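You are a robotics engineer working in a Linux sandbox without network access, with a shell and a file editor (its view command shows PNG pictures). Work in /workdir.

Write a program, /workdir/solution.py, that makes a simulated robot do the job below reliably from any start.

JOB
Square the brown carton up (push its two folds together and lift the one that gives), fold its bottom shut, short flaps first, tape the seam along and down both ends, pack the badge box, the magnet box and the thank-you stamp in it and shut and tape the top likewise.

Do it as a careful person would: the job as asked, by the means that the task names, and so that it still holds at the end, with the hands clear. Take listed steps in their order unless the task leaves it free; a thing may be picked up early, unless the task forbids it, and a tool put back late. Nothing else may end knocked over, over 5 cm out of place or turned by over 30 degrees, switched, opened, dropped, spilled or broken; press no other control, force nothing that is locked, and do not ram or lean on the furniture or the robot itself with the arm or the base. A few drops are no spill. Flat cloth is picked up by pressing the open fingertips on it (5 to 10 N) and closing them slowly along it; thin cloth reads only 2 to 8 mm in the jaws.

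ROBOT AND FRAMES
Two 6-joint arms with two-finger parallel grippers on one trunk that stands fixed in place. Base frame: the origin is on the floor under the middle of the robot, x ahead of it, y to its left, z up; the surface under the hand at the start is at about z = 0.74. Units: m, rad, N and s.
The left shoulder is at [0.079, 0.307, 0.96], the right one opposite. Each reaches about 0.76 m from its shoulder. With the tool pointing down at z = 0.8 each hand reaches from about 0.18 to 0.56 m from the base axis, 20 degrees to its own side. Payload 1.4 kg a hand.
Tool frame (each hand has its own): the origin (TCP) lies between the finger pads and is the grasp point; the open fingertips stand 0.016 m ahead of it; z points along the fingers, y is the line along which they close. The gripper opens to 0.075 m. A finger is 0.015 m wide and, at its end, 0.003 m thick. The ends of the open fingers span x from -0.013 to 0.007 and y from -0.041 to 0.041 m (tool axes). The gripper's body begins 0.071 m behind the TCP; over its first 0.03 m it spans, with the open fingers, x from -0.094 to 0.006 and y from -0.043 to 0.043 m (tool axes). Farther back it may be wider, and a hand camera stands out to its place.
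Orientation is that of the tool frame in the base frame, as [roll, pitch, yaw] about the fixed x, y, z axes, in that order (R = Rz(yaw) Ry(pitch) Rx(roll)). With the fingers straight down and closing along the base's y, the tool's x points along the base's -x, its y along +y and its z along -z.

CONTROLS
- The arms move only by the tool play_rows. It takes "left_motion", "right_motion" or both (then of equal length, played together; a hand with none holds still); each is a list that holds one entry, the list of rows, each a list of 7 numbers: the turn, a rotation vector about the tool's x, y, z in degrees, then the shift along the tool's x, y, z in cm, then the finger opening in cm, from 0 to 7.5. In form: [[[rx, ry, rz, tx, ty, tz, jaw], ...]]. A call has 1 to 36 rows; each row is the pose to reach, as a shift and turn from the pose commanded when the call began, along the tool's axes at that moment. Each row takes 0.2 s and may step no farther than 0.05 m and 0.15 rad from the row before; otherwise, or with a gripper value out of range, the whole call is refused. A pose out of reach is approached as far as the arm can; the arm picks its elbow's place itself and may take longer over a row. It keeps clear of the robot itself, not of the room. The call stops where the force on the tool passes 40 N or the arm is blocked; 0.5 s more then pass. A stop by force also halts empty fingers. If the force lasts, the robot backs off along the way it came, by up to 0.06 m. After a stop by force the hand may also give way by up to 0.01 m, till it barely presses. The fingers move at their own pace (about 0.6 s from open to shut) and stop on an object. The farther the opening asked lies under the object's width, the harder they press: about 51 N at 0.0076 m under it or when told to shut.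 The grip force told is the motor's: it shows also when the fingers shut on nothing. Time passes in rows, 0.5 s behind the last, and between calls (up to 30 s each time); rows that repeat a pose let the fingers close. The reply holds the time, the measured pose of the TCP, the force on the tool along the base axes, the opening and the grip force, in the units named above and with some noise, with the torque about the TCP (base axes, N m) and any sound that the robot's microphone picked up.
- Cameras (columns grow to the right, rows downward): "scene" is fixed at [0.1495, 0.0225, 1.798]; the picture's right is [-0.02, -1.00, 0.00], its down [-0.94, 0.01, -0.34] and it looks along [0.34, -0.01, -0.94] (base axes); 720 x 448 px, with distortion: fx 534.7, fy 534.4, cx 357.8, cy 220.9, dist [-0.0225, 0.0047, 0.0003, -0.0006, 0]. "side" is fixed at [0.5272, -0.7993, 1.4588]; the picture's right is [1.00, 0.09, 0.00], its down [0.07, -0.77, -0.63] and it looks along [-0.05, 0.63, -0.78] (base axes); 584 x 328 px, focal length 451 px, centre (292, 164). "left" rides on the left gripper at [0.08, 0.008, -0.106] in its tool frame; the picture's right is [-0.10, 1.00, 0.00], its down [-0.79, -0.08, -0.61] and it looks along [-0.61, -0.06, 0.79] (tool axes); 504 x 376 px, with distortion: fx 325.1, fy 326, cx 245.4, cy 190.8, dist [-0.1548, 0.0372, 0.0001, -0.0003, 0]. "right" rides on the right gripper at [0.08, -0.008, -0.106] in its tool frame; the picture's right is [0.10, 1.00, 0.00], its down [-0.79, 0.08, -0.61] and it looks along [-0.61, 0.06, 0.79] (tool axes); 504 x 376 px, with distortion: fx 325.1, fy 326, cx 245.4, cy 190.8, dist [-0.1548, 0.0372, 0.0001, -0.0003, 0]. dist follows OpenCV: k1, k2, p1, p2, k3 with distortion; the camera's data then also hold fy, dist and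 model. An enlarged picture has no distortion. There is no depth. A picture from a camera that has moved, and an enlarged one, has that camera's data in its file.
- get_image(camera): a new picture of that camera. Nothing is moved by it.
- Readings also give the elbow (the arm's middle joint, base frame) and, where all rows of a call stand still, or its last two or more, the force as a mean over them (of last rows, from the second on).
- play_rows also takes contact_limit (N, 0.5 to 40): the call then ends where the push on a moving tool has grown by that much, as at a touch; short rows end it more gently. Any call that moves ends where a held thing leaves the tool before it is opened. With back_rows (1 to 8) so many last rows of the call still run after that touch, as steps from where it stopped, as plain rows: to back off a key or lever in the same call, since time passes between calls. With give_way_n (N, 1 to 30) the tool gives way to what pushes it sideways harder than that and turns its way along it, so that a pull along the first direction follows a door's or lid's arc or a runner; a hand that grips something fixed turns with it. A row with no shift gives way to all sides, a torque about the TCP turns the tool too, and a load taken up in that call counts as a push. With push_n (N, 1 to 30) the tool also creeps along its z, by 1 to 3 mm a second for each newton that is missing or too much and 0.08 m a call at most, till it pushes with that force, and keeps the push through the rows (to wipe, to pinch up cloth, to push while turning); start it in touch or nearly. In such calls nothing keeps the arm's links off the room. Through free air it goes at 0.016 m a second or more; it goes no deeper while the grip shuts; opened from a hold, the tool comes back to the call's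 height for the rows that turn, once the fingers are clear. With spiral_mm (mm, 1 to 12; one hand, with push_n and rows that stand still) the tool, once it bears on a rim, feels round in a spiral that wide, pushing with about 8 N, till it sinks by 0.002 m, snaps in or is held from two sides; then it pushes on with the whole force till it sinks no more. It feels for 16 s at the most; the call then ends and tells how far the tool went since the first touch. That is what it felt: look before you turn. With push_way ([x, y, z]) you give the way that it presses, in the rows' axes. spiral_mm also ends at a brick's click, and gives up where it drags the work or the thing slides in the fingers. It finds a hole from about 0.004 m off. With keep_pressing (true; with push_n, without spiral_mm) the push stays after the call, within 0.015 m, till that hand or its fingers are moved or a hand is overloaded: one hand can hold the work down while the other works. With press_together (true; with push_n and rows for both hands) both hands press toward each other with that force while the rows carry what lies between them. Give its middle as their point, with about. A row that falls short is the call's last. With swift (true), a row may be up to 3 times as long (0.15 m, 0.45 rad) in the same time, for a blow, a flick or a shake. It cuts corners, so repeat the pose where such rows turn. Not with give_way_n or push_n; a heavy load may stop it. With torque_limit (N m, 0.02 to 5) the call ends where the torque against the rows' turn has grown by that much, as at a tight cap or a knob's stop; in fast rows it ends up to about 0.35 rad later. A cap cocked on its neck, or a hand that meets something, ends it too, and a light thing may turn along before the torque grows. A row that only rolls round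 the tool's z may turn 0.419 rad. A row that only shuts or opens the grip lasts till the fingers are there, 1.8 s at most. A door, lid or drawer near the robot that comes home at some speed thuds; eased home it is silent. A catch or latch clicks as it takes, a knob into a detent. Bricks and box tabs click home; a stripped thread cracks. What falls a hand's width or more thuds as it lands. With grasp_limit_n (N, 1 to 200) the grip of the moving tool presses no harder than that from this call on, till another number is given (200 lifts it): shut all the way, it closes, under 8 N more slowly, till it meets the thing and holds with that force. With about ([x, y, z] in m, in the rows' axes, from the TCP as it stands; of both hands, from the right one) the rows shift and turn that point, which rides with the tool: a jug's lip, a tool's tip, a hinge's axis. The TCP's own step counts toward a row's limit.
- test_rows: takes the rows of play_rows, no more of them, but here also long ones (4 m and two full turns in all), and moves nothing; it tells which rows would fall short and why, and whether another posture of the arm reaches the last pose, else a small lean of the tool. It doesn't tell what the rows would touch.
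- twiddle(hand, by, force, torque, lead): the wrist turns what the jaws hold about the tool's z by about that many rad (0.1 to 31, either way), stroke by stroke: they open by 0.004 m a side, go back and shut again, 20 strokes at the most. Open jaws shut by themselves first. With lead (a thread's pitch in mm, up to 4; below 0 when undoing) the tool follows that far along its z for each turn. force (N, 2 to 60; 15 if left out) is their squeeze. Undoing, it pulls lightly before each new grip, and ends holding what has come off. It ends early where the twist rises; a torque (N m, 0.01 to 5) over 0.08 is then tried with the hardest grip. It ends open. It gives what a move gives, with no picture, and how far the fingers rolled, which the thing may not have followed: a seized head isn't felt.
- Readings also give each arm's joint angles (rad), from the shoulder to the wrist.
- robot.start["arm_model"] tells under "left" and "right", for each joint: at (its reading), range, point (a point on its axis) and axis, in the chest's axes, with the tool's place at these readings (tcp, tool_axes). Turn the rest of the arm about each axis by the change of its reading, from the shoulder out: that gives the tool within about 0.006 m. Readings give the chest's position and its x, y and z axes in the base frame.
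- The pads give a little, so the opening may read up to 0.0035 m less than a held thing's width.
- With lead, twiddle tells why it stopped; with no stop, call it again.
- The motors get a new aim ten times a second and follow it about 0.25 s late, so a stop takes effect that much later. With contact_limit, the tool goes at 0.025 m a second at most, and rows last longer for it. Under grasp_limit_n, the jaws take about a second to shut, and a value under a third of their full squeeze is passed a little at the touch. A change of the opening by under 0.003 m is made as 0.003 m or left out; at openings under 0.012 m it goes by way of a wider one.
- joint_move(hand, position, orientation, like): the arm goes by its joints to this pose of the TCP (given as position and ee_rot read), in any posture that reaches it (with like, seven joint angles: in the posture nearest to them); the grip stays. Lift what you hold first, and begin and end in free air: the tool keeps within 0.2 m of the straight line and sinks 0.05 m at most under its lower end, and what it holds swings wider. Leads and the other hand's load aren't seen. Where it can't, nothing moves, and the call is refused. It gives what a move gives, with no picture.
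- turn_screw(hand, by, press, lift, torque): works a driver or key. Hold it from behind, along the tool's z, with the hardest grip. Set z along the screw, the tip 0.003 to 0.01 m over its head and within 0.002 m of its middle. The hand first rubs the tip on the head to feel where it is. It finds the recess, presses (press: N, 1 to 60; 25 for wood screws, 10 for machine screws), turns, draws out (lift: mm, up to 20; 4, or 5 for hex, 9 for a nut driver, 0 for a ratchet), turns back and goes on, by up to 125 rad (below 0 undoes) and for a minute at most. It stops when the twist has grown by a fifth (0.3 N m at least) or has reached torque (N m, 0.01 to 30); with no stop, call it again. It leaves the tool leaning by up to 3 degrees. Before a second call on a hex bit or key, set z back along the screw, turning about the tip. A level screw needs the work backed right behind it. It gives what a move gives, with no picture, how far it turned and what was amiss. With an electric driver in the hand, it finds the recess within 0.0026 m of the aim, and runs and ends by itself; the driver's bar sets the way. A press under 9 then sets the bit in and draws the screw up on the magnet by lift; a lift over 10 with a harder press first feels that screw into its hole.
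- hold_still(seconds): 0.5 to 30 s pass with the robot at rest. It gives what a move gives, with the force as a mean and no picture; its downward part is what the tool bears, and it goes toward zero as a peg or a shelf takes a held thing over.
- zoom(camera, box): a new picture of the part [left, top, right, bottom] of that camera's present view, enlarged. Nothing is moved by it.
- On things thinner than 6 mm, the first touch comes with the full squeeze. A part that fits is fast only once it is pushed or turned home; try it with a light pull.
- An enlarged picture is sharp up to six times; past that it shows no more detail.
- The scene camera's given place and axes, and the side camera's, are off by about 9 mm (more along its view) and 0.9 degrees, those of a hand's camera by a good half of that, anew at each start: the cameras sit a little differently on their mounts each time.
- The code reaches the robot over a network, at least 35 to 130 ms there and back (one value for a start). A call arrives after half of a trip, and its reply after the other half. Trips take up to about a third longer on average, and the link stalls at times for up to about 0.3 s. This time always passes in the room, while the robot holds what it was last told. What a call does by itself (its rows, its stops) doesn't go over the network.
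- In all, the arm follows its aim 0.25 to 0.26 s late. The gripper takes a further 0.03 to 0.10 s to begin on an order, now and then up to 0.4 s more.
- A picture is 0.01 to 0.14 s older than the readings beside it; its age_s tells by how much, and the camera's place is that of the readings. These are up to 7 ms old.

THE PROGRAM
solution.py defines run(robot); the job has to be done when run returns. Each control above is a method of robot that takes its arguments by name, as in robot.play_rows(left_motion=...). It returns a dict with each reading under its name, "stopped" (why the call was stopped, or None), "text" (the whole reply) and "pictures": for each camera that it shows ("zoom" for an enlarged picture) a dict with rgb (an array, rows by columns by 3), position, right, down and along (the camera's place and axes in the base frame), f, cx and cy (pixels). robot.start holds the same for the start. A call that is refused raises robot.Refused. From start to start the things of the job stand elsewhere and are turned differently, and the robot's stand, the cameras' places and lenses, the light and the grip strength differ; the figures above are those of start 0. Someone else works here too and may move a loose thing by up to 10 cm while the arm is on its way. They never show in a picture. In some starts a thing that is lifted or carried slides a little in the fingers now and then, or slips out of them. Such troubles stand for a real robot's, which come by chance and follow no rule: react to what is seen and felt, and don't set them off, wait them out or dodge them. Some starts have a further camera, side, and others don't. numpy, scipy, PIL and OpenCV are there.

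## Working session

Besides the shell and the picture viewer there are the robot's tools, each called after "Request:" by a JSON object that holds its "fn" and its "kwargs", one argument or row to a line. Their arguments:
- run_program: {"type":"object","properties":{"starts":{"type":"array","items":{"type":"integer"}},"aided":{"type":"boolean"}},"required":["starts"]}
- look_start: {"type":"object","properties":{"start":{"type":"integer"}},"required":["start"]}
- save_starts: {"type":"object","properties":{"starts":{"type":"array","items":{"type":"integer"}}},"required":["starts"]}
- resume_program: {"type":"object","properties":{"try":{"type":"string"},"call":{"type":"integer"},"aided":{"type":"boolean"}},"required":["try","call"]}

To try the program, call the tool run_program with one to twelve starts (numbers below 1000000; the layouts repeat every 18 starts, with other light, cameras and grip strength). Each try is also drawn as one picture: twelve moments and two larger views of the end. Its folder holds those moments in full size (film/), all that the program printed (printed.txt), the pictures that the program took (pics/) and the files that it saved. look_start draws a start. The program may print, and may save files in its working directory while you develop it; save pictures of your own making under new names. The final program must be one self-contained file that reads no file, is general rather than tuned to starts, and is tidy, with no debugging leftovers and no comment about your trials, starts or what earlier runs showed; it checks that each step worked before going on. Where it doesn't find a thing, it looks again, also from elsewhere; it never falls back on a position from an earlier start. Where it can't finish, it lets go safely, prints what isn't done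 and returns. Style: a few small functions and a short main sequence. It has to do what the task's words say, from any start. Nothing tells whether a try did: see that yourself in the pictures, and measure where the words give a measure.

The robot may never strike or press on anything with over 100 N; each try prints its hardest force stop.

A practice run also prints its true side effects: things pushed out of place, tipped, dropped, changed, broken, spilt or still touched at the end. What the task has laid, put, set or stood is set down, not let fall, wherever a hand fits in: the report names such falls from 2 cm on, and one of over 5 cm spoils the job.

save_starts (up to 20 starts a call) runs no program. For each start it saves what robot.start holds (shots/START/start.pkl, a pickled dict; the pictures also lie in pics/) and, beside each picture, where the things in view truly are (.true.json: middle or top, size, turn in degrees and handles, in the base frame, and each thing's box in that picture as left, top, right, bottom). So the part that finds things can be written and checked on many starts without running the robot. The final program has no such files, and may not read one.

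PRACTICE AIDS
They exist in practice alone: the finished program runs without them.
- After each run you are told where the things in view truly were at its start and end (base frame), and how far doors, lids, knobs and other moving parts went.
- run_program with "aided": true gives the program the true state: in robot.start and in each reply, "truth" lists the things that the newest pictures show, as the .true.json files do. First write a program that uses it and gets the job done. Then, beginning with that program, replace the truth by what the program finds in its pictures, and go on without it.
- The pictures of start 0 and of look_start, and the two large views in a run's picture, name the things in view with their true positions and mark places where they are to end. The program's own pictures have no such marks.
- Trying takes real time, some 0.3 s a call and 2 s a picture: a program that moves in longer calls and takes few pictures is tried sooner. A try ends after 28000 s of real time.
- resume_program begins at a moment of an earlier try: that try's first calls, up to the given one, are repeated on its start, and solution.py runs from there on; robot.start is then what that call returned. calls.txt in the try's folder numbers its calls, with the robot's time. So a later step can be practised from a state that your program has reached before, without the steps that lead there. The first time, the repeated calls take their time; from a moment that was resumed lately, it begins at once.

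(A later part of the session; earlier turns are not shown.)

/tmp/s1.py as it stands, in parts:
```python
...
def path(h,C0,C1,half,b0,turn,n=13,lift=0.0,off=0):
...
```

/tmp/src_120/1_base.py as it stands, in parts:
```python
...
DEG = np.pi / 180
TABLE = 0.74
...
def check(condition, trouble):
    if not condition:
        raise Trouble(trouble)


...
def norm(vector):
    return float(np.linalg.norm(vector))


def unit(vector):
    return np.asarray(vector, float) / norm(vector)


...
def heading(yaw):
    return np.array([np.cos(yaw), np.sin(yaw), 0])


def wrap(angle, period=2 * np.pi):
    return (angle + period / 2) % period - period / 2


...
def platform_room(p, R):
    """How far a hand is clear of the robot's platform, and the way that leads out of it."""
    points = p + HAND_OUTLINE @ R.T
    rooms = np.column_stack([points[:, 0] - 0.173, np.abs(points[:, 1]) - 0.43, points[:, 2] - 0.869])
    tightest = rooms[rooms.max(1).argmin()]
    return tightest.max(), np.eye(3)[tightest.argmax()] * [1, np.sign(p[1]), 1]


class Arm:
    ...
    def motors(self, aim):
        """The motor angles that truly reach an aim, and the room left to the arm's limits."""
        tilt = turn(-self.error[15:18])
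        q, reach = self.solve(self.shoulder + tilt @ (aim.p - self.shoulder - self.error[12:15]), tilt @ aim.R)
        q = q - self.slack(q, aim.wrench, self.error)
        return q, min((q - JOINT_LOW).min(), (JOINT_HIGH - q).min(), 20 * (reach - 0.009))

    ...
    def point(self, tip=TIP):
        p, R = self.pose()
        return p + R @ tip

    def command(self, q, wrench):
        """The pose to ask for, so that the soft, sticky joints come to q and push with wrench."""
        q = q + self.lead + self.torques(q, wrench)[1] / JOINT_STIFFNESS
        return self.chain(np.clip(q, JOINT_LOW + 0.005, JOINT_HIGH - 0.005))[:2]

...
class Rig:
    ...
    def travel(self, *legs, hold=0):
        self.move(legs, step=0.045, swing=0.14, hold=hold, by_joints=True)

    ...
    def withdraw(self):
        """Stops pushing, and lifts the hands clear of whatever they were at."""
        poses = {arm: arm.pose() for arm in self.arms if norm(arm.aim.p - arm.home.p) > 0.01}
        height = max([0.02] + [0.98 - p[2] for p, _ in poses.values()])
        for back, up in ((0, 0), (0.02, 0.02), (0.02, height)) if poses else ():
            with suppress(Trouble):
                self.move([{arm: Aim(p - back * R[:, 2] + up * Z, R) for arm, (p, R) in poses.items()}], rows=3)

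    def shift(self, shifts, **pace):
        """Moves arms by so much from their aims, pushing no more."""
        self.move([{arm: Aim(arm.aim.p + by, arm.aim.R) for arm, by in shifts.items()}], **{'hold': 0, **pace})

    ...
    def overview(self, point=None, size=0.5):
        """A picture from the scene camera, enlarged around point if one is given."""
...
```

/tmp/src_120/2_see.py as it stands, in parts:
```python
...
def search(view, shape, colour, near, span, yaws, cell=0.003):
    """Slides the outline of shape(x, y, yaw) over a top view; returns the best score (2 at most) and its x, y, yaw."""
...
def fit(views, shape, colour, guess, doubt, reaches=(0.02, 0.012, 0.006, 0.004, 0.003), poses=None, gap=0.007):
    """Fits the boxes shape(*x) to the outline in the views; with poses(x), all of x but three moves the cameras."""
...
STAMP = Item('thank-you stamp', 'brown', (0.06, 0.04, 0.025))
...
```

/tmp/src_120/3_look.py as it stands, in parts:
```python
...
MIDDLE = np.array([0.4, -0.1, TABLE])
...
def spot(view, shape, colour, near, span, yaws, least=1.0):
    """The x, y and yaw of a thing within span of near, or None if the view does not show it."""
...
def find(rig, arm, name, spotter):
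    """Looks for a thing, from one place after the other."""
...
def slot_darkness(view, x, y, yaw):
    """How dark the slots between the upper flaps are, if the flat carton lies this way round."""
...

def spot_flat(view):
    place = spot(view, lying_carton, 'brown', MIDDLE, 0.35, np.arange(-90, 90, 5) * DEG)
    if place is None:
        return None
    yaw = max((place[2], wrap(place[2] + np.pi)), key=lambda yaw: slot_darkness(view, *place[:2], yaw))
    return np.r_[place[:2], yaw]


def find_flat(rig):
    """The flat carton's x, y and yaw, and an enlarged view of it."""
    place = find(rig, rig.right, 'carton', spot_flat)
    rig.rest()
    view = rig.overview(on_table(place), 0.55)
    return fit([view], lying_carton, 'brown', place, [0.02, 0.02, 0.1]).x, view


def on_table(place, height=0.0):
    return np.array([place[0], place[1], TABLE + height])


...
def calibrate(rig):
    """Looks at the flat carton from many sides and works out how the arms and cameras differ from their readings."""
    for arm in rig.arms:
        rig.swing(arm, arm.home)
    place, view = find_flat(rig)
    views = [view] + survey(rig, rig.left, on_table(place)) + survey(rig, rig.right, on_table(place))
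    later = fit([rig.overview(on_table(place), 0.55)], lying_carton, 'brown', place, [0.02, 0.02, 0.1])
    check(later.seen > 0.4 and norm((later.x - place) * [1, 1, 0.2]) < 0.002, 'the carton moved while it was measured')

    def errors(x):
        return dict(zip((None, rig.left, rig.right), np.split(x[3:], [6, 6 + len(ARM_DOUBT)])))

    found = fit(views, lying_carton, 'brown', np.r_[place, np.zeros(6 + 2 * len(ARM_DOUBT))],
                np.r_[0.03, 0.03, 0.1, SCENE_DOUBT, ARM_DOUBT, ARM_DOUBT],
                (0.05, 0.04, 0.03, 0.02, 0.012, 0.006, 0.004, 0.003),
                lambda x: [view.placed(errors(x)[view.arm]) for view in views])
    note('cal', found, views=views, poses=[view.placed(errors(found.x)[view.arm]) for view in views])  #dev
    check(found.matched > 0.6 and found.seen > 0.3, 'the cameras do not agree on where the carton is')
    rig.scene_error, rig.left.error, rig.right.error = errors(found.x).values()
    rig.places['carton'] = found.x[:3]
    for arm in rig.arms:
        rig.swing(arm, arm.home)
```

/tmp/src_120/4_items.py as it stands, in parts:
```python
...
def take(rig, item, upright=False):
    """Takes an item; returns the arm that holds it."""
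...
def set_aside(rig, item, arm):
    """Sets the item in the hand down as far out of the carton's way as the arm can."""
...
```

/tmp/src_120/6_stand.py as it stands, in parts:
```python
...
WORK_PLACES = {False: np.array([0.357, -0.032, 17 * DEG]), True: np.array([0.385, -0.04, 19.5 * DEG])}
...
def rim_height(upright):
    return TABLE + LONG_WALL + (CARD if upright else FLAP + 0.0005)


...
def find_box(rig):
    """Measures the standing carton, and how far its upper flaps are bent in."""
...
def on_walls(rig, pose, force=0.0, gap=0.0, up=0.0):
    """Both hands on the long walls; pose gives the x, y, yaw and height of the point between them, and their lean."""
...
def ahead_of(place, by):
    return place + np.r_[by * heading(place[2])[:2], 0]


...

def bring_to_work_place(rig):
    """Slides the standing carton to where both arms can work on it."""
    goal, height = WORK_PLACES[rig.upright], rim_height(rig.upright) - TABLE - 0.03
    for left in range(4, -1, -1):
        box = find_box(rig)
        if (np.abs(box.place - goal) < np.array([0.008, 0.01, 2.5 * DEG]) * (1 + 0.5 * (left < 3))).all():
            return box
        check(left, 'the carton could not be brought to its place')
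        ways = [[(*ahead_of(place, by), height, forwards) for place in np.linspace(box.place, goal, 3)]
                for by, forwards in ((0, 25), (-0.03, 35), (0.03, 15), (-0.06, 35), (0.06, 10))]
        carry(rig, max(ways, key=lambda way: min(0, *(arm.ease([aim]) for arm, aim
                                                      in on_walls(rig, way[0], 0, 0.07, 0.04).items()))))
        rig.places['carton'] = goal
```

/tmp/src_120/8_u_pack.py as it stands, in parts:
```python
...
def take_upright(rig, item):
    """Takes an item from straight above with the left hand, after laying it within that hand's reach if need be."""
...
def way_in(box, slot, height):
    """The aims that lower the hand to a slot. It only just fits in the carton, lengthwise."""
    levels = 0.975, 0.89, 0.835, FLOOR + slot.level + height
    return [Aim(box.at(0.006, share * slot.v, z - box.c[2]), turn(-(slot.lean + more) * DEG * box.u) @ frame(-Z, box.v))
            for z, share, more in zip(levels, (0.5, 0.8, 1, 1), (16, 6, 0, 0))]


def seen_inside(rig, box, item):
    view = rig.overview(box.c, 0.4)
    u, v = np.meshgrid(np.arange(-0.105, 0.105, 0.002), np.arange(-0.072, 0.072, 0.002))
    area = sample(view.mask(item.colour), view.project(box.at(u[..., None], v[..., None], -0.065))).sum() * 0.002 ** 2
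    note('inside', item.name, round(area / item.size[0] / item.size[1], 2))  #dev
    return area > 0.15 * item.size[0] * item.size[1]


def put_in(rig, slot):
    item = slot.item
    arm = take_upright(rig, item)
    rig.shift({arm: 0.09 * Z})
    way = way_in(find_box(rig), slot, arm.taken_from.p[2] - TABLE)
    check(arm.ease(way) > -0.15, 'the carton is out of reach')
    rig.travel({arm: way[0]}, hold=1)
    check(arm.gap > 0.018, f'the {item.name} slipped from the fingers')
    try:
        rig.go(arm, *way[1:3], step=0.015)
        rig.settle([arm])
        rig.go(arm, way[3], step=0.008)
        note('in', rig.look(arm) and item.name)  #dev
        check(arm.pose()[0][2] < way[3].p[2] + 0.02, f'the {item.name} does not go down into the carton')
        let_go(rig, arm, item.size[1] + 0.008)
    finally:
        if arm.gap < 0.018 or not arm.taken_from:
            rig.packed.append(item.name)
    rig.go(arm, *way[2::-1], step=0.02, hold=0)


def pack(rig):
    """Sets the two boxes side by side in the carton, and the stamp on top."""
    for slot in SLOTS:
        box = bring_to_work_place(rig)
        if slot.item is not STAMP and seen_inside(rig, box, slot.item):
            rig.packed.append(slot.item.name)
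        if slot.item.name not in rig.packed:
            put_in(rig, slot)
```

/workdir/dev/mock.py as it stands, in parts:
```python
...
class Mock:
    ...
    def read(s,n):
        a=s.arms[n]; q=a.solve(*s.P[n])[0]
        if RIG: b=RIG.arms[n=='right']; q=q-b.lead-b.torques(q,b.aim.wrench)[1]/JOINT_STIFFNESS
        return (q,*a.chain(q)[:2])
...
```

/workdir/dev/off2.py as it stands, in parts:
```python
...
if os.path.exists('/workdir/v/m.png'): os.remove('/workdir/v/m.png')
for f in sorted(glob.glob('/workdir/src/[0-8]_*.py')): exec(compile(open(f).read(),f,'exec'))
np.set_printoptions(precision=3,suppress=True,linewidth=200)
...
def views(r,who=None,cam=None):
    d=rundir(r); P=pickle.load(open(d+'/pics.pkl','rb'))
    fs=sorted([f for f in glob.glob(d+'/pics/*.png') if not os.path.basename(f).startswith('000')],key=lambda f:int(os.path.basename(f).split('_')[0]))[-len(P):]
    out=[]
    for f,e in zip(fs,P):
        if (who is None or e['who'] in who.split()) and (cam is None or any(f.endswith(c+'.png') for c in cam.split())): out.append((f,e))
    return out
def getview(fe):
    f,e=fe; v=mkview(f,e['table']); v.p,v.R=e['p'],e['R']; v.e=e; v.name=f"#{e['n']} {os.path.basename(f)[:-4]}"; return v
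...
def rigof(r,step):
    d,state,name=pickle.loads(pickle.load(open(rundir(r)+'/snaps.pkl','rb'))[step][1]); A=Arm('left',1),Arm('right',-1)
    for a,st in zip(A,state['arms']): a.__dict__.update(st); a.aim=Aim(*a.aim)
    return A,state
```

View /workdir/v/m.png

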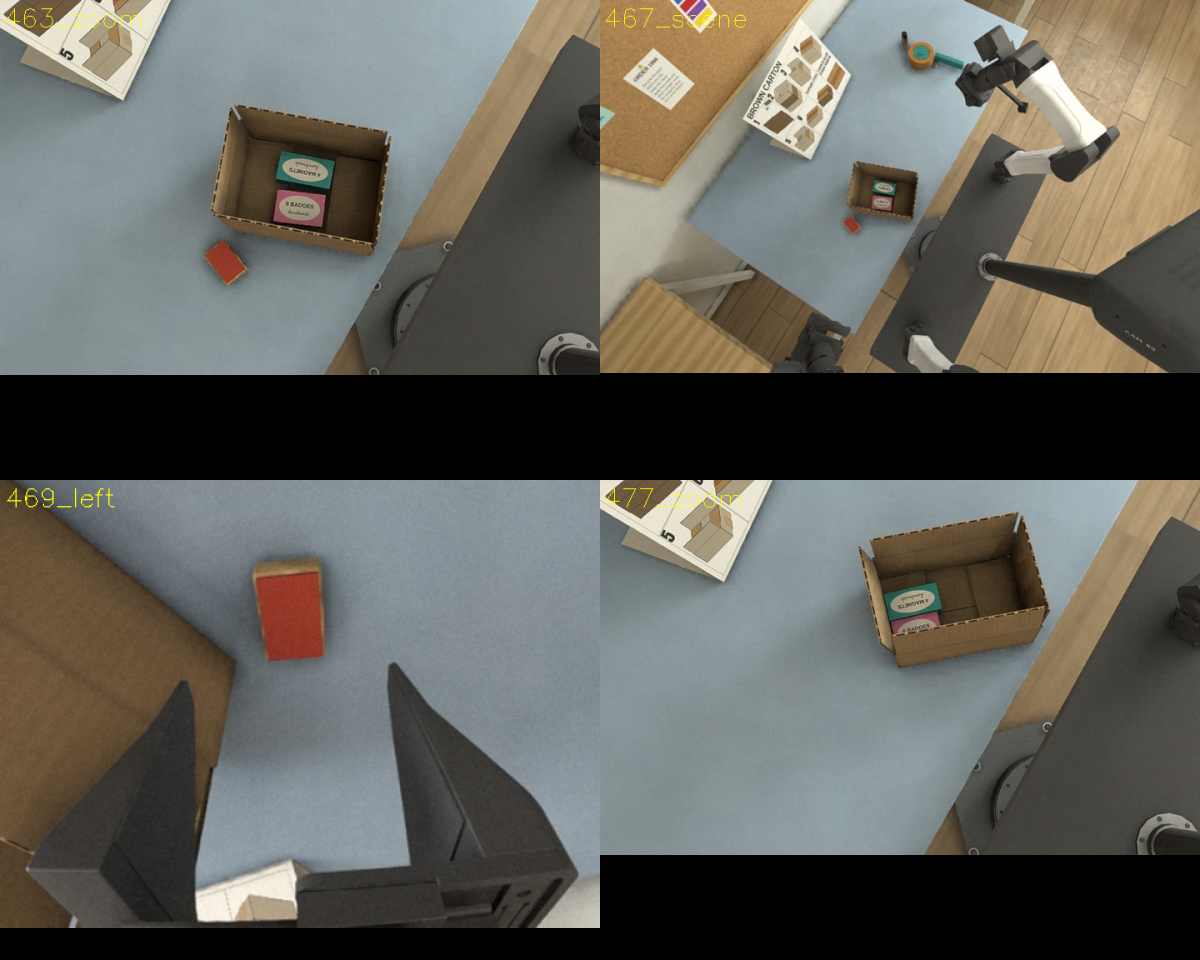

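```bash
cd /workdir && grep "row 1 (ro" runs/120_start59/log.txt | head -1 | cut -c200-700; cat > /tmp/a.py <<'E'
exec(open('/workdir/dev/off2.py').read())
A,state=rigof('120:59','pack')
class R: pass
rig=R(); rig.arms=A; rig.left,rig.right=A
goal=WORK_PLACES[True]; height=rim_height(True)-TABLE-0.03
place=np.array([0.377,-0.167,41*DEG])
for by,fw in ((0, 25), (-0.03, 35), (0.03, 15), (-0.06, 35), (0.06, 10),(0.06,0),(0.03,0),(0,0),(0,10),(0.06,-10),(0.08,0),(0,45),(0.03,45),(0.06,45)):
    way=[(*ahead_of(p, by), height, fw) for p in np.linspace(place, goal, 3)]
    out=[]
    for leg in (on_walls(rig,way[0],0,0.07,0.04),on_walls(rig,way[0],6),on_walls(rig,way[1],6),on_walls(rig,way[2],6)):
        out.append([f'{arm.motors(aim)[1]:5.2f}/{8*platform_room(*arm.command(arm.motors(aim)[0],aim.wrench))[0]:5.2f}' for arm,aim in leg.items()])
    print(by,fw,' | '.join(' '.join(o) for o in out))
E
python3 /tmp/a.py
```

```text
that pose from this posture; short by 0.0 m and 0.052 rad)
0 25  0.50/ 0.36 -0.05/ 2.10 |  0.55/ 0.40  0.38/ 1.49 |  0.76/ 0.31  0.76/ 1.29 |  0.61/ 0.46  0.82/ 1.11
-0.03 35  0.43/ 0.28  0.10/ 1.79 |  0.51/ 0.21  0.50/ 1.25 |  0.73/ 0.15  0.67/ 1.02 |  0.47/ 0.18  0.79/ 0.84
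0.03 15  0.56/ 0.51 -0.46/ 2.66 |  0.58/ 0.55  0.17/ 1.74 |  0.83/ 0.58  0.50/ 1.57 |  0.81/ 0.75  0.84/ 1.40
-0.06 35  0.33/ 0.29  0.09/ 1.61 |  0.43/ 0.22  0.47/ 1.06 |  0.75/ 0.17  0.67/ 0.81 |  0.43/ 0.05  0.69/ 0.62
0.06 10  0.63/ 0.69 -1.09/ 2.61 |  0.62/ 0.67 -0.07/ 2.16 |  0.92/ 0.82  0.28/ 1.81 |  0.97/ 1.01  0.61/ 1.66
0.06 0  0.60/ 0.77 -1.57/ 2.54 |  0.57/ 0.75 -0.54/ 2.41 |  0.92/ 0.91 -0.17/ 2.15 |  1.06/ 1.10  0.28/ 1.77
0.03 0  0.52/ 0.59 -1.15/ 2.55 |  0.51/ 0.73 -0.23/ 2.23 |  0.85/ 0.71  0.10/ 1.73 |  0.99/ 0.88  0.41/ 1.56
0 0  0.44/ 0.41 -0.74/ 2.55 |  0.44/ 0.75 -0.06/ 1.88 |  0.78/ 0.63  0.21/ 1.53 |  0.88/ 0.66  0.51/ 1.35
0 10  0.47/ 0.40 -0.44/ 2.63 |  0.49/ 0.63  0.14/ 1.61 |  0.82/ 0.52  0.44/ 1.42 |  0.77/ 0.57  0.78/ 1.23
0.06 -10  0.56/ 0.83 -2.03/ 2.47 |  0.53/ 0.85 -1.07/ 2.34 |  0.89/ 1.02 -0.80/ 2.17 |  0.94/ 1.22 -0.37/ 2.00
0.08 0  0.65/ 0.82 -1.86/ 2.53 |  0.62/ 0.87 -0.86/ 2.39 |  0.96/ 1.05 -0.53/ 2.19 |  1.04/ 1.24 -0.05/ 1.90
0 45  0.55/ 0.07  0.19/ 1.97 |  0.64/ 0.11  0.56/ 1.42 |  0.70/ 0.20  0.58/ 1.22 |  0.44/ 0.39  0.77/ 1.05
0.03 45  0.66/ 0.07  0.21/ 2.15 |  0.73/ 0.30  0.55/ 1.61 |  0.70/ 0.42  0.60/ 1.43 |  0.50/ 0.62  0.77/ 1.28
0.06 45  0.75/ 0.06  0.21/ 2.33 |  0.78/ 0.49  0.55/ 1.79 |  0.71/ 0.64  0.61/ 1.65 |  0.57/ 0.86  0.78/ 1.50
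```

```bash
cd /workdir && cat > /tmp/e.py <<'E'
def sub(p,a,b):
    p='/workdir/src/'+p; s=open(p).read(); assert s.count(a)==1,(p,a,s.count(a)); open(p,'w').write(s.replace(a,b))
sub('3_look.py','''def spot_flat(view):
    place = spot(view, lying_carton, 'brown', MIDDLE, 0.35, np.arange(-90, 90, 5) * DEG)
    if place is None:
        return None
    yaw = max((place[2], wrap(place[2] + np.pi)), key=lambda yaw: slot_darkness(view, *place[:2], yaw))
    return np.r_[place[:2], yaw]
''','''def fit_flat(view, place):
    """The flat carton's x, y and yaw, or None; the camera may be nearer or farther than it is said to be."""
    found = fit([view], lying_carton, 'brown', np.r_[place, 0], [0.02, 0.02, 0.1, 0.02],
                poses=lambda x: [(view.p + x[3] * unit(on_table(place) - view.p), view.R)])
    return found.x[:3] if found.seen > 0.3 else None


def spot_flat(view):
    score, place = search(view, lying_carton, 'brown', MIDDLE, 0.35, np.arange(-90, 90, 5) * DEG)
    place = fit_flat(view, place) if score > 1 else None
    if place is None:
        return None
    yaw = max((place[2], wrap(place[2] + np.pi)), key=lambda yaw: slot_darkness(view, *place[:2], yaw))
    return np.r_[place[:2], yaw]
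''')
sub('3_look.py','''    return fit([view], lying_carton, 'brown', place, [0.02, 0.02, 0.1]).x, view
''','''    place = fit_flat(view, place)
    check(place is not None, 'the carton does not lie flat where it was seen')
    return place, view
''')
sub('3_look.py','''    later = fit([rig.overview(on_table(place), 0.55)], lying_carton, 'brown', place, [0.02, 0.02, 0.1])
    check(later.seen > 0.4 and norm((later.x - place) * [1, 1, 0.2]) < 0.002, 'the carton moved while it was measured')
''','''    later = fit_flat(rig.overview(on_table(place), 0.55), place)
    check(later is not None and norm((later - place) * [1, 1, 0.2]) < 0.002, 'the carton moved while it was measured')
''')
sub('6_stand.py','''def bring_to_work_place(rig):
    """Slides the standing carton to where both arms can work on it."""
    goal, height = WORK_PLACES[rig.upright], rim_height(rig.upright) - TABLE - 0.03
    for left in range(4, -1, -1):
''','''def slide(rig, start, goal, choice=0):
    """Slides the standing carton, holding it wherever along its walls suits both arms."""
    def ease(way):
        legs = on_walls(rig, way[0], 0, 0.07, 0.04), on_walls(rig, way[0]), on_walls(rig, way[-1])
        return min(0.2, *(arm.ease([leg[arm]]) + grace for leg, grace in zip(legs, (0.3, 0, 0.3)) for arm in rig.arms))

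    height = rim_height(rig.upright) - TABLE - 0.03
    ways = [[(*ahead_of(place, by), height, forwards) for place in np.linspace(start, goal, 3)]
            for by, forwards in ((0, 25), (-0.03, 35), (0.03, 15), (0.04, 35), (-0.06, 35), (0.06, 10))]
    carry(rig, sorted(ways, key=ease, reverse=True)[choice])
    rig.places['carton'] = goal


def bring_to_work_place(rig):
    """Slides the standing carton to where both arms can work on it."""
    goal, misses = WORK_PLACES[rig.upright], 0
    for left in range(4, -1, -1):
''')
sub('6_stand.py','''        ways = [[(*ahead_of(place, by), height, forwards) for place in np.linspace(box.place, goal, 3)]
                for by, forwards in ((0, 25), (-0.03, 35), (0.03, 15), (-0.06, 35), (0.06, 10))]
        carry(rig, max(ways, key=lambda way: min(0, *(arm.ease([aim]) for arm, aim
                                                      in on_walls(rig, way[0], 0, 0.07, 0.04).items()))))
        rig.places['carton'] = goal
''','''        try:
            slide(rig, box.place, goal, misses)
        except OutOfReach:
            misses += 1
            rig.withdraw()
''')
sub('8_u_pack.py','''    arm = take_upright(rig, item)
    rig.shift({arm: 0.09 * Z})
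    way = way_in(find_box(rig), slot, arm.taken_from.p[2] - TABLE)
    check(arm.ease(way) > -0.15, 'the carton is out of reach')
    rig.travel({arm: way[0]}, hold=1)
    check(arm.gap > 0.018, f'the {item.name} slipped from the fingers')
    try:
''','''    arm = take_upright(rig, item)
    del rig.places[item.name]
    rig.shift({arm: 0.09 * Z})
    box = find_box(rig)
    way = way_in(box, slot, arm.taken_from.p[2] - TABLE)
    check(arm.ease(way) > -0.15, 'the carton is out of reach')
    try:
        rig.travel({arm: way[0]}, hold=1)
        check(arm.gap > 0.018, f'the {item.name} slipped from the fingers')
''')
sub('8_u_pack.py','''        if arm.gap < 0.018 or not arm.taken_from:
''','''        if not arm.taken_from or arm.gap < 0.018 and abs((arm.point() - box.c) @ box.v) < 0.045:
''')
sub('8_u_pack.py','''def pack(rig):''','''def retrieve(rig, box, item):
    """Finds an item that has gone astray. If it lies by the carton, slides that away and lays the item aside."""
    place = rig.places[item.name] = find(rig, rig.left, item.name, partial(spot_item, item))
    u, v = (on_table(place) - box.c) @ np.column_stack([box.u, box.v])
    if abs(u) < 0.19 and abs(v) < 0.17:
        slide(rig, box.place, box.place - np.sign(v) * min(0.19 - abs(v), 0.11) * box.v)
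        set_aside(rig, item, take(rig, item))
        bring_to_work_place(rig)


def pack(rig):''')
sub('8_u_pack.py','''        box = bring_to_work_place(rig)
        if slot.item is not STAMP and seen_inside(rig, box, slot.item):
            rig.packed.append(slot.item.name)
        if slot.item.name not in rig.packed:
            put_in(rig, slot)
''','''        box, item = bring_to_work_place(rig), slot.item
        if item.name in rig.packed or item is not STAMP and seen_inside(rig, box, item):
            continue
        if item.name not in rig.places:
            retrieve(rig, box, item)
        put_in(rig, slot)
''')
E
python3 /tmp/e.py; cat > /tmp/a.py <<'E'
exec(open('/workdir/dev/off2.py').read())
for r in ('120:63','120:59','120:60','120:61','120:62','120:64','120:65','120:51','120:55'):
    v0=getview(views(r,None,'scene')[0]); p=spot_flat(v0); out=[]
    for fe in [fe for fe in views(r,'find_flat calibrate','zoom')][:3]:
        view=getview(fe); place=p
        f=fit([view], lying_carton, 'brown', np.r_[place, 0], [0.02, 0.02, 0.1, 0.02], poses=lambda x: [(view.p + x[3] * unit(on_table(place) - view.p), view.R)])
        out.append(f'{(f.x*1000).round(1)} {f.seen:.2f}')
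    print(r,*out)
A,state=rigof('120:59','pack')
class R: pass
rig=R(); rig.arms=A; rig.left,rig.right=A; rig.places={}
def carry(rig,way): rig.way=way
for up in (False,True):
    rig.upright=up; g=WORK_PLACES[up]; print('upright',up)
    for dyaw in (-20,0,20):
        for dx in (-0.06,-0.03,0,0.03,0.06,0.1):
            row=[]
            for dy in (-0.12,-0.06,-0.02,0,0.02,0.06,0.12):
                s=g+[dx,dy,dyaw*DEG]; slide(rig,s,g); w=rig.way[0]
                row.append(f'{round(100*((np.array(w[:2])-s[:2])@heading(s[2])[:2])):3d}/{w[4]}')
            print(dyaw,dx,*row)
E
python3 /tmp/a.py
```

```text
120:63 [ 326.6 -216.1  163.5   42.6] 0.90 [ 326.6 -216.   163.    42.3] 0.89 [ 326.6 -216.   163.    42.3] 0.90
120:59 [ 389.2 -307.8 -467.8   19.7] 0.93 [ 389.2 -307.8 -467.8   19.7] 0.93 [ 386.8 -294.2 -475.6    0.1] 0.93
120:60 [ 384.3 -319.   -65.6   14.8] 0.98 [ 384.3 -319.1  -65.5   14.6] 0.99 [ 387.8 -317.7  -70.9    0.8] 0.48
120:61 [ 490.7 -138.8 -302.5   -4.8] 0.98 [ 490.7 -138.8 -302.5   -4.7] 0.99 [ 484.7 -151.4 -308.8   -0.3] 0.99
120:62 [ 403.  -108.5  261.1    4.6] 0.96 [ 402.9 -108.6  261.     4.6] 0.96 [ 410.8 -116.2  259.6    0.1] 0.96
120:64 [394.7 -25.9 432.8   9. ] 1.00 [394.7 -26.  432.9   9. ] 1.00 [380.7 -17.6 430.4   0.3] 1.00
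120:65 [ 302.1 -211.8   57.7   39.3] 0.78 [ 302.2 -211.9   57.8   39.3] 0.77 [ 294.3 -191.9   58.6    0.6] 0.78
120:51 [ 338.  -160.    97.4   22.7] 0.71 [ 337.9 -160.    97.7   22.9] 0.71 [ 339.1 -159.3  122.6    3.5] 0.22
120:55 [ 369.  -196.1    9.1    6.7] 1.00 [ 369.  -196.1    9.1    6.7] 1.00 [ 359.  -199.5   16.7    0.2] 1.00
upright False
-20 -0.06   0/25   0/25   0/25   0/25   0/25   0/25   0/25
-20 -0.03   0/25   0/25   0/25   0/25   0/25   0/25   0/25
-20 0   0/25   0/25   0/25   0/25   0/25   0/25   0/25
-20 0.03   0/25   0/25   0/25   0/25   0/25   0/25   0/25
-20 0.06   0/25   0/25   0/25   0/25   0/25   0/25   0/25
-20 0.1   0/25   0/25   0/25   0/25   0/25   0/25   0/25
0 -0.06   0/25   0/25   0/25   0/25   0/25   0/25   0/25
0 -0.03   0/25   0/25   0/25   0/25   0/25   0/25   0/25
0 0   0/25   0/25   0/25   0/25   0/25   0/25   0/25
0 0.03   0/25   0/25   0/25   0/25   0/25   0/25   0/25
0 0.06   0/25   0/25   0/25   0/25   0/25   0/25   0/25
0 0.1   0/25   0/25   0/25   0/25   0/25   0/25   0/25
20 -0.06   0/25   0/25   0/25   0/25   0/25   0/25   0/25
20 -0.03   0/25   0/25   0/25   0/25   0/25   0/25   0/25
20 0   0/25   0/25   0/25   0/25   0/25   0/25   0/25
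20 0.03  -3/35   0/25   0/25   0/25   0/25   0/25   0/25
20 0.06  -6/35  -3/35  -3/35  -3/35  -3/35  -3/35  -3/35
20 0.1  -6/35  -6/35  -3/35  -3/35  -3/35  -3/35  -3/35
upright True
-20 -0.06   0/25   0/25   0/25   0/25   0/25   0/25   0/25
-20 -0.03   0/25   0/25   0/25   0/25   0/25   0/25   0/25
-20 0   0/25   0/25   0/25   0/25   0/25   0/25   0/25
-20 0.03   0/25   0/25   0/25   0/25   0/25   0/25   0/25
-20 0.06   0/25   0/25   0/25   0/25   0/25   0/25   0/25
-20 0.1   0/25   0/25   0/25   0/25   0/25   0/25   0/25
0 -0.06   3/15   3/15   3/15   3/15   3/15   3/15   3/15
0 -0.03   3/15   3/15   3/15   3/15   3/15   3/15   3/15
0 0   0/25   0/25   0/25   0/25   0/25   0/25   0/25
0 0.03   0/25   0/25   0/25   0/25   0/25   0/25   0/25
0 0.06   0/25   0/25   0/25   0/25   0/25   0/25   0/25
0 0.1   0/25   0/25   0/25   0/25   0/25   0/25   0/25
20 -0.06   3/15   3/15   3/15   3/15   3/15   3/15   3/15
20 -0.03   3/15   3/15   3/15   3/15   3/15   3/15   4/35
20 0   4/35   4/35   4/35   4/35   4/35   4/35   4/35
20 0.03  -3/35   0/25   0/25   0/25   0/25   0/25   0/25
20 0.06  -6/35  -3/35  -3/35  -3/35  -3/35  -3/35  -3/35
20 0.1  -6/35  -6/35  -6/35  -6/35  -6/35  -6/35  -6/35
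```

```bash
cd /workdir && cat src/5_square.py; cat > /tmp/a.py <<'E'
exec(open('/workdir/dev/off2.py').read())
import glob
for d in sorted(glob.glob('/workdir/runs/1[0-2][0-9]_start*')):
    if not os.path.exists(d+'/pics.pkl'): continue
    b=os.path.basename(d); r=b[:3]+':'+b.split('start')[1]
    try: V=views(r)
    except Exception as e: continue
    out=[]
    for i,fe in enumerate(V):
        if fe[1]['who']=='find_flat' and i and 'scene' in V[i-1][0] and (i>5):
            p=spot_flat(getview(V[i-1]))
            if p is None: out.append('None'); continue
            view=getview(fe); place=p
            f=fit([view], lying_carton, 'brown', np.r_[place, 0], [0.02, 0.02, 0.1, 0.02], poses=lambda x: [(view.p + x[3] * unit(on_table(place) - view.p), view.R)])
            g=fit([view], lying_carton, 'brown', place, [0.02, 0.02, 0.1])
            out.append(f'{((f.x[:3]-g.x)*1000).round(1)} {f.x[3]*1000:.0f} {f.seen:.2f}')
    if out: print(r,*out[:3])
E
python3 /tmp/a.py
```

```text
# ---- squaring the carton up

FLAT_PLACE = np.array([0.385, -0.07, 0.0])


def slide_flat(rig, place):
    """Slides the flat carton towards its place with a fingertip of each hand."""
    swing = np.clip(-place[2], -40 * DEG, 40 * DEG)
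    way = on_table(FLAT_PLACE) - 0.045 * X * (abs(place[2]) > 35 * DEG) - on_table(place)

    def point(arm, share):
        middle = on_table(place) + way * share + max(0.335 - place[0], 0) * heading(swing * share)
        return middle + 0.105 * arm.side * cross(Z, heading(swing * (share - 0.5)))

    def finger(arm, tilt, share, height, force=0):
        push = force * (0.4 * (share > 0) * unit(point(arm, 1) - point(arm, 0)) - Z)
        return touch(point(arm, share) + height * Z, frame(lean(X - arm.side * Y, tilt), Y + arm.side * X / 3), push, 0)

    def fingers(*state):
        return {arm: finger(arm, tilt, *state) for arm, tilt in tilts.items()}

    tilts = {arm: max((20, 28, 36, 44), key=lambda tilt: min(0.1, arm.ease([finger(arm, tilt, 0, 0.011, 3.5)])))
             for arm in rig.arms}
    rig.travel(fingers(0, 0.09))
    rig.move([fingers(0, 0.016), fingers(0, 0.011, 3.5)], step=0.02, rows=2)
    rig.move([fingers(share, 0.011, 3.5) for share in (0.25, 0.5, 0.75, 1)], step=0.015, hold=2)
    rig.move([fingers(1, 0.08)], hold=0)


def centre_flat(rig):
    """Brings the flat carton between the arms, its bottom towards the robot."""
    for slides in range(9):
        place = rig.places['carton'] = find_flat(rig)[0]
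        note('flat', place)  #dev
        if (np.abs(place - FLAT_PLACE) < [0.018, 0.025, (5 if slides < 5 else 8) * DEG]).all():
            return place
        slide_flat(rig, place)
    raise Trouble('the flat carton could not be brought between the arms')


def find_lying(rig, corner):
    """The x, y and yaw of the carton on its side, and the angle of its corners."""
    x, y, yaw = rig.places['carton'][:3]
    rig.rest()
    view = rig.overview(np.array([x, y, TABLE + 0.06]), 0.62)
    fits = []
    for angle in {corner, *np.radians([2, 35, 65, 90, 110])}:
        place = search(view, lambda *place: lying_carton(*place, angle), 'brown', np.array([x, y]), 0.14,
                       yaw + np.arange(-30, 31, 5) * DEG)[1]
        fits.append(fit([view], lying_carton, 'brown', np.r_[place, angle], [0.02, 0.02, 0.1, 0.2]))
    best = max(fits, key=lambda found: found.seen)
    note('lying', best.x, best.seen, sorted(round(f.seen, 2) for f in fits))  #dev
    check(best.seen > 0.4, 'the carton does not lie as it should')
    rig.places['carton'] = best.x[:3]
    return best.x


def bend_corners(rig, place):
    """Pushes the two folds together, lifts the right one and bends the corners as far as they go."""
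    *_, yaw, corner = place
    up, left = heading(yaw), cross(Z, heading(yaw))
    pivot = on_table(place, CARD) + (WIDTH / 2 * np.cos(corner) - LENGTH / 2) * left
    level = np.zeros(2)

    def fingers(angle, force, gap=0.0, above=0.0, down=(0, 0)):
        wall_angle = min(angle, 106 * DEG)
        wall, floor = turn(-wall_angle * up) @ -left, turn((angle - wall_angle) * up) @ left
        early, late = np.interp(angle, [0.15, 0.5], [1, 0]), np.interp(angle, [0.35, 1.35], [0, 1])
        tips = np.outer(level + above, Z) + pivot + [
            (LENGTH + 0.001 + 0.004 * late + gap) * floor + 0.006 * late * wall,
            (WIDTH + 0.001 - 0.013 * late) * wall - (0.004 * late + gap) * left - (0.009 - 0.0075 * early) * Z]
        push = force * unit(tips[1] - tips[0])
        return {rig.left: touch(tips[0], frame(lean(-left, 45) + 0.3 * late * up, left),
                                push - down[0] * Z, 0, TIP - 0.0025 * Y),
                rig.right: touch(tips[1], frame(lean(left, 4 + 18 * early + 4 * late) + 0.15 * late * up, left),
                                 -push - down[1] * Z, 0, TIP + 0.0025 * Y)}

    def folds_give(force):
        rig.move([fingers(FLAT, 7, down=(2.5, 0))], step=0.008, rows=3, hold=2)
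        flat = rig.span()
        note('span', flat)  #dev
        check(abs(flat - LENGTH - WIDTH) < 0.025, 'the folds are not between the fingers')
        rig.move([fingers(8 * DEG, 10, down=(2.5, -0.7)), fingers(9 * DEG, force, down=(2.5, -0.7))], rows=3, hold=2)
        flat = rig.span()
        rig.move([fingers(16 * DEG, force, down=(2, 0)), fingers(30 * DEG, force - 4, down=(1, 0))], step=0.008)
        note('span', force, flat, rig.span())  #dev
        return flat - rig.span() > 0.005

    rig.travel(fingers(corner, 0, 0.03, 0.1))
    rig.move([fingers(corner, 0, 0.015, 0.015)], step=0.02)
    if corner > 15 * DEG:
        rig.move([fingers(corner, 0, 0.012, 0.003), fingers(corner, 0, 0.002)], step=0.005)
    else:
        rig.move([fingers(FLAT, 0, 0.012, (0.003, -0.0045)), fingers(FLAT, 0, 0.012, (-0.002, -0.0095), (3, 3))],
                 rows=2, hold=2)
        level += [arm.pose()[0][2] - arm.aim.p[2] - 0.002 for arm in rig.arms]
        note('level', level)  #dev
        rig.move([fingers(FLAT, 0, 0.01, 0, (2, 0)), fingers(FLAT, 1, 0.002, 0, (2, 0))], rows=3, hold=0)
        if not any(map(folds_give, (18, 23, 28))):
            rig.move([fingers(corner, 8), fingers(corner, 0, 0.01)], step=0.01)
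            raise Trouble('the folds did not give')
    rig.move([fingers(angle * DEG, np.interp(angle, [35, 50, 70, 105], [9, 6, 4, 2]))
              for angle in range(42, 147, 8) if angle * DEG > corner + 0.05], step=0.012, hold=5)
    rig.move([fingers(angle * DEG, 1.5) for angle in range(138, 105, -8)]
             + [fingers(95 * DEG, 0), fingers(80 * DEG, 0, 0.015)], step=0.012, hold=0)
    rig.shift({arm: 0.04 * arm.side * left + 0.04 * Z for arm in rig.arms})


def square(rig):
    """Opens the carton, and bends its corners past square until they spring back to just that."""
    place = find_lying(rig, FLAT)
    for _ in range(4):
        if place[3] < 15 * DEG:
            place[:3] = centre_flat(rig)
        if place[3] < 85 * DEG:
            bend_corners(rig, place)
            place = find_lying(rig, 85 * DEG)
    check(place[3] > 75 * DEG, 'the carton does not stay square')
105:18 [0. 0. 0.] -0 0.99 [-0.   0.1 -0. ] -1 1.00
105:19 [0. 0. 0.] -0 1.00 [ 0.1 -0.1  0.2] 1 1.00
105:20 [ 0.1 -0.1 -0.1] 1 1.00 [ 0.1 -0.1  0. ] 1 0.99
105:21 [ 0.  -0.1  0.2] 1 0.87 [ 0.  -0.   0.1] 3 0.99 [0.  0.  0.6] 3 0.96
105:22 [-0.  0.  0.] -0 1.00 [-0.  -0.   0.1] 0 1.00 [ 0. -0.  0.] 0 1.00
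105:23 [0.  0.  0.1] -0 0.92 [-0.1  0.1 -0.1] -1 1.00 [-0.2  0.2  0.3] -2 1.00
106:22 [-0.  -0.   0.1] 0 1.00
107:24 [ 0.  -0.  -0.1] 0 1.00 [ 0.  -0.1 -0. ] 2 1.00 [ 0.1 -0.2  0.2] 3 1.00
107:25 [ 0.  0. -0.] 0 0.99 [ 0. -0. -0.] 1 1.00
107:26 [-0.  0. -0.] -0 1.00 [0.  0.  0.1] 0 1.00 [0.  0.  0.2] 0 1.00
107:27 [ 0.  -0.   0.1] 0 0.87 [ 0.  -0.  -0.1] 1 1.00
107:28 [-0. -0.  0.] -0 1.00 [ 0. -0.  0.] 0 1.00
107:29 [-0.1  0.  -0.1] 1 0.73 [-0.  0.  0.] -0 1.00
107:30 [0.  0.  0.4] 0 0.99 [0.  0.1 0.4] 1 1.00 [0.1 0.1 0.5] 1 1.00
107:31 [ 0.  -0.1  0.3] 1 1.00 [0.1 0.  0. ] 0 1.00 [0.1 0.  0. ] 1 1.00
107:32 [-0.   0.  -0.1] 0 1.00 [ 0.2 -0.1  0.2] 2 0.93 [ 0.3 -0.   0. ] 2 0.92
107:33 [ 0.1  0.  -0.3] -1 0.42 [-0.  -0.   0.1] -1 1.00
107:34 [-0.  0. -0.] -0 0.81 [0.2 0.2 0.3] 2 0.99 [0.1 0.3 0.3] 2 1.00
107:35 [-0.   0.  -0.2] 1 0.75 [ 0.1  0.  -0.3] 1 0.87 [ 0.  -0.  -0.1] 1 0.96
109:36 [ 0.1  0.  -0.1] 0 0.91 [-0.3 -0.5 -0.3] -3 0.91 [-0.3 -0.5 -0.8] -4 0.91
109:37 [-0.  -0.  -0.1] -0 0.86 [-0.1 -0.2 -0.2] -2 1.00
109:38 [0.  0.  0.4] 1 0.99 [-0.1 -0.1 -0.2] -1 0.91
109:39 [ 0.  -0.   0.1] 0 0.83 [ 0.  -0.  -0.2] 1 1.00 [-0.  -0.   0.1] 0 0.99
109:40 [-0.   0.  -0.3] -1 0.99 [-0.1 -0.  -0.4] -1 0.89
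109:41 [-0. -0.  0.] 0 0.81 [ 0.6  1.1 -0.4] 7 1.00 [0.7 1.5 0.1] 8 1.00
109:42 [ 0.  -0.1  0.1] 0 0.92 [-0.2 -0.1  0.5] -2 1.00
109:43 [ 0.  -0.  -0.1] 0 0.98 [ 0.1 -0.1  0.1] 1 1.00 [ 0.1 -0.1  0.1] 1 1.00
109:44 [ 0. -0.  0.] 0 0.99 [ 0.  -0.   0.1] 1 1.00 [ 0.  -0.1  0.1] 1 1.00
109:45 [ 0.  -0.   0.4] 0 0.90 [-0.1  0.1  0.4] -2 1.00 [-0.   0.1  0.2] -2 1.00
109:46 [0.  0.  0.1] 0 1.00 [ 0.  -0.1 -0.2] 1 1.00
109:47 [-0.   0.  -0.1] 0 0.71 [ 0.3 -0.   1.6] 3 1.00
115:51 [-0.  -0.   0.1] 0 0.72 [-0.1  0.1  0.5] -1 1.00
115:55 [ 0. -0.  0.] 0 1.00 [0.  0.  0.1] 2 1.00
115:59 [-0.  0.  0.] 0 0.93 [ 0.1 -0.1  0.2] 1 1.00 [ 0.1 -0.1  0.3] 1 1.00
120:51 [-0.1 -0.   0.2] 0 0.72 [-0.   0.   0.1] -1 1.00
120:55 [ 0. -0.  0.] 0 1.00 [0.1 0.  0. ] 2 1.00 [ 0.1 -0.   0.1] 2 1.00
120:59 [-0. -0. -0.] 0 0.93 [ 0.1 -0.1  0.1] 1 1.00 [ 0.1 -0.1  0.3] 1 1.00
120:60 [ 0. -0.  0.] 0 0.99 [-0.   0.   0.1] -0 1.00 [-0.   0.   0.2] -0 1.00
120:61 [-0.  0. -0.] -0 0.99 [ 0.1 -0.   0.1] 1 0.99
120:62 [0. 0. 0.] 0 0.96 [0. 0. 0.] -0 0.91
120:63 [ 1.4 -5.8 22.9] 42 0.90 [ 1.6 -5.8 22. ] 42 0.90 [ 1.4 -5.7 23.4] 43 0.90
120:64 [ 0. -0.  0.] 0 1.00 [-0.  -0.   0.1] 0 1.00
120:65 [-0.  -0.   0.2] 1 0.78 [ 0. -0. -0.] 0 1.00
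```

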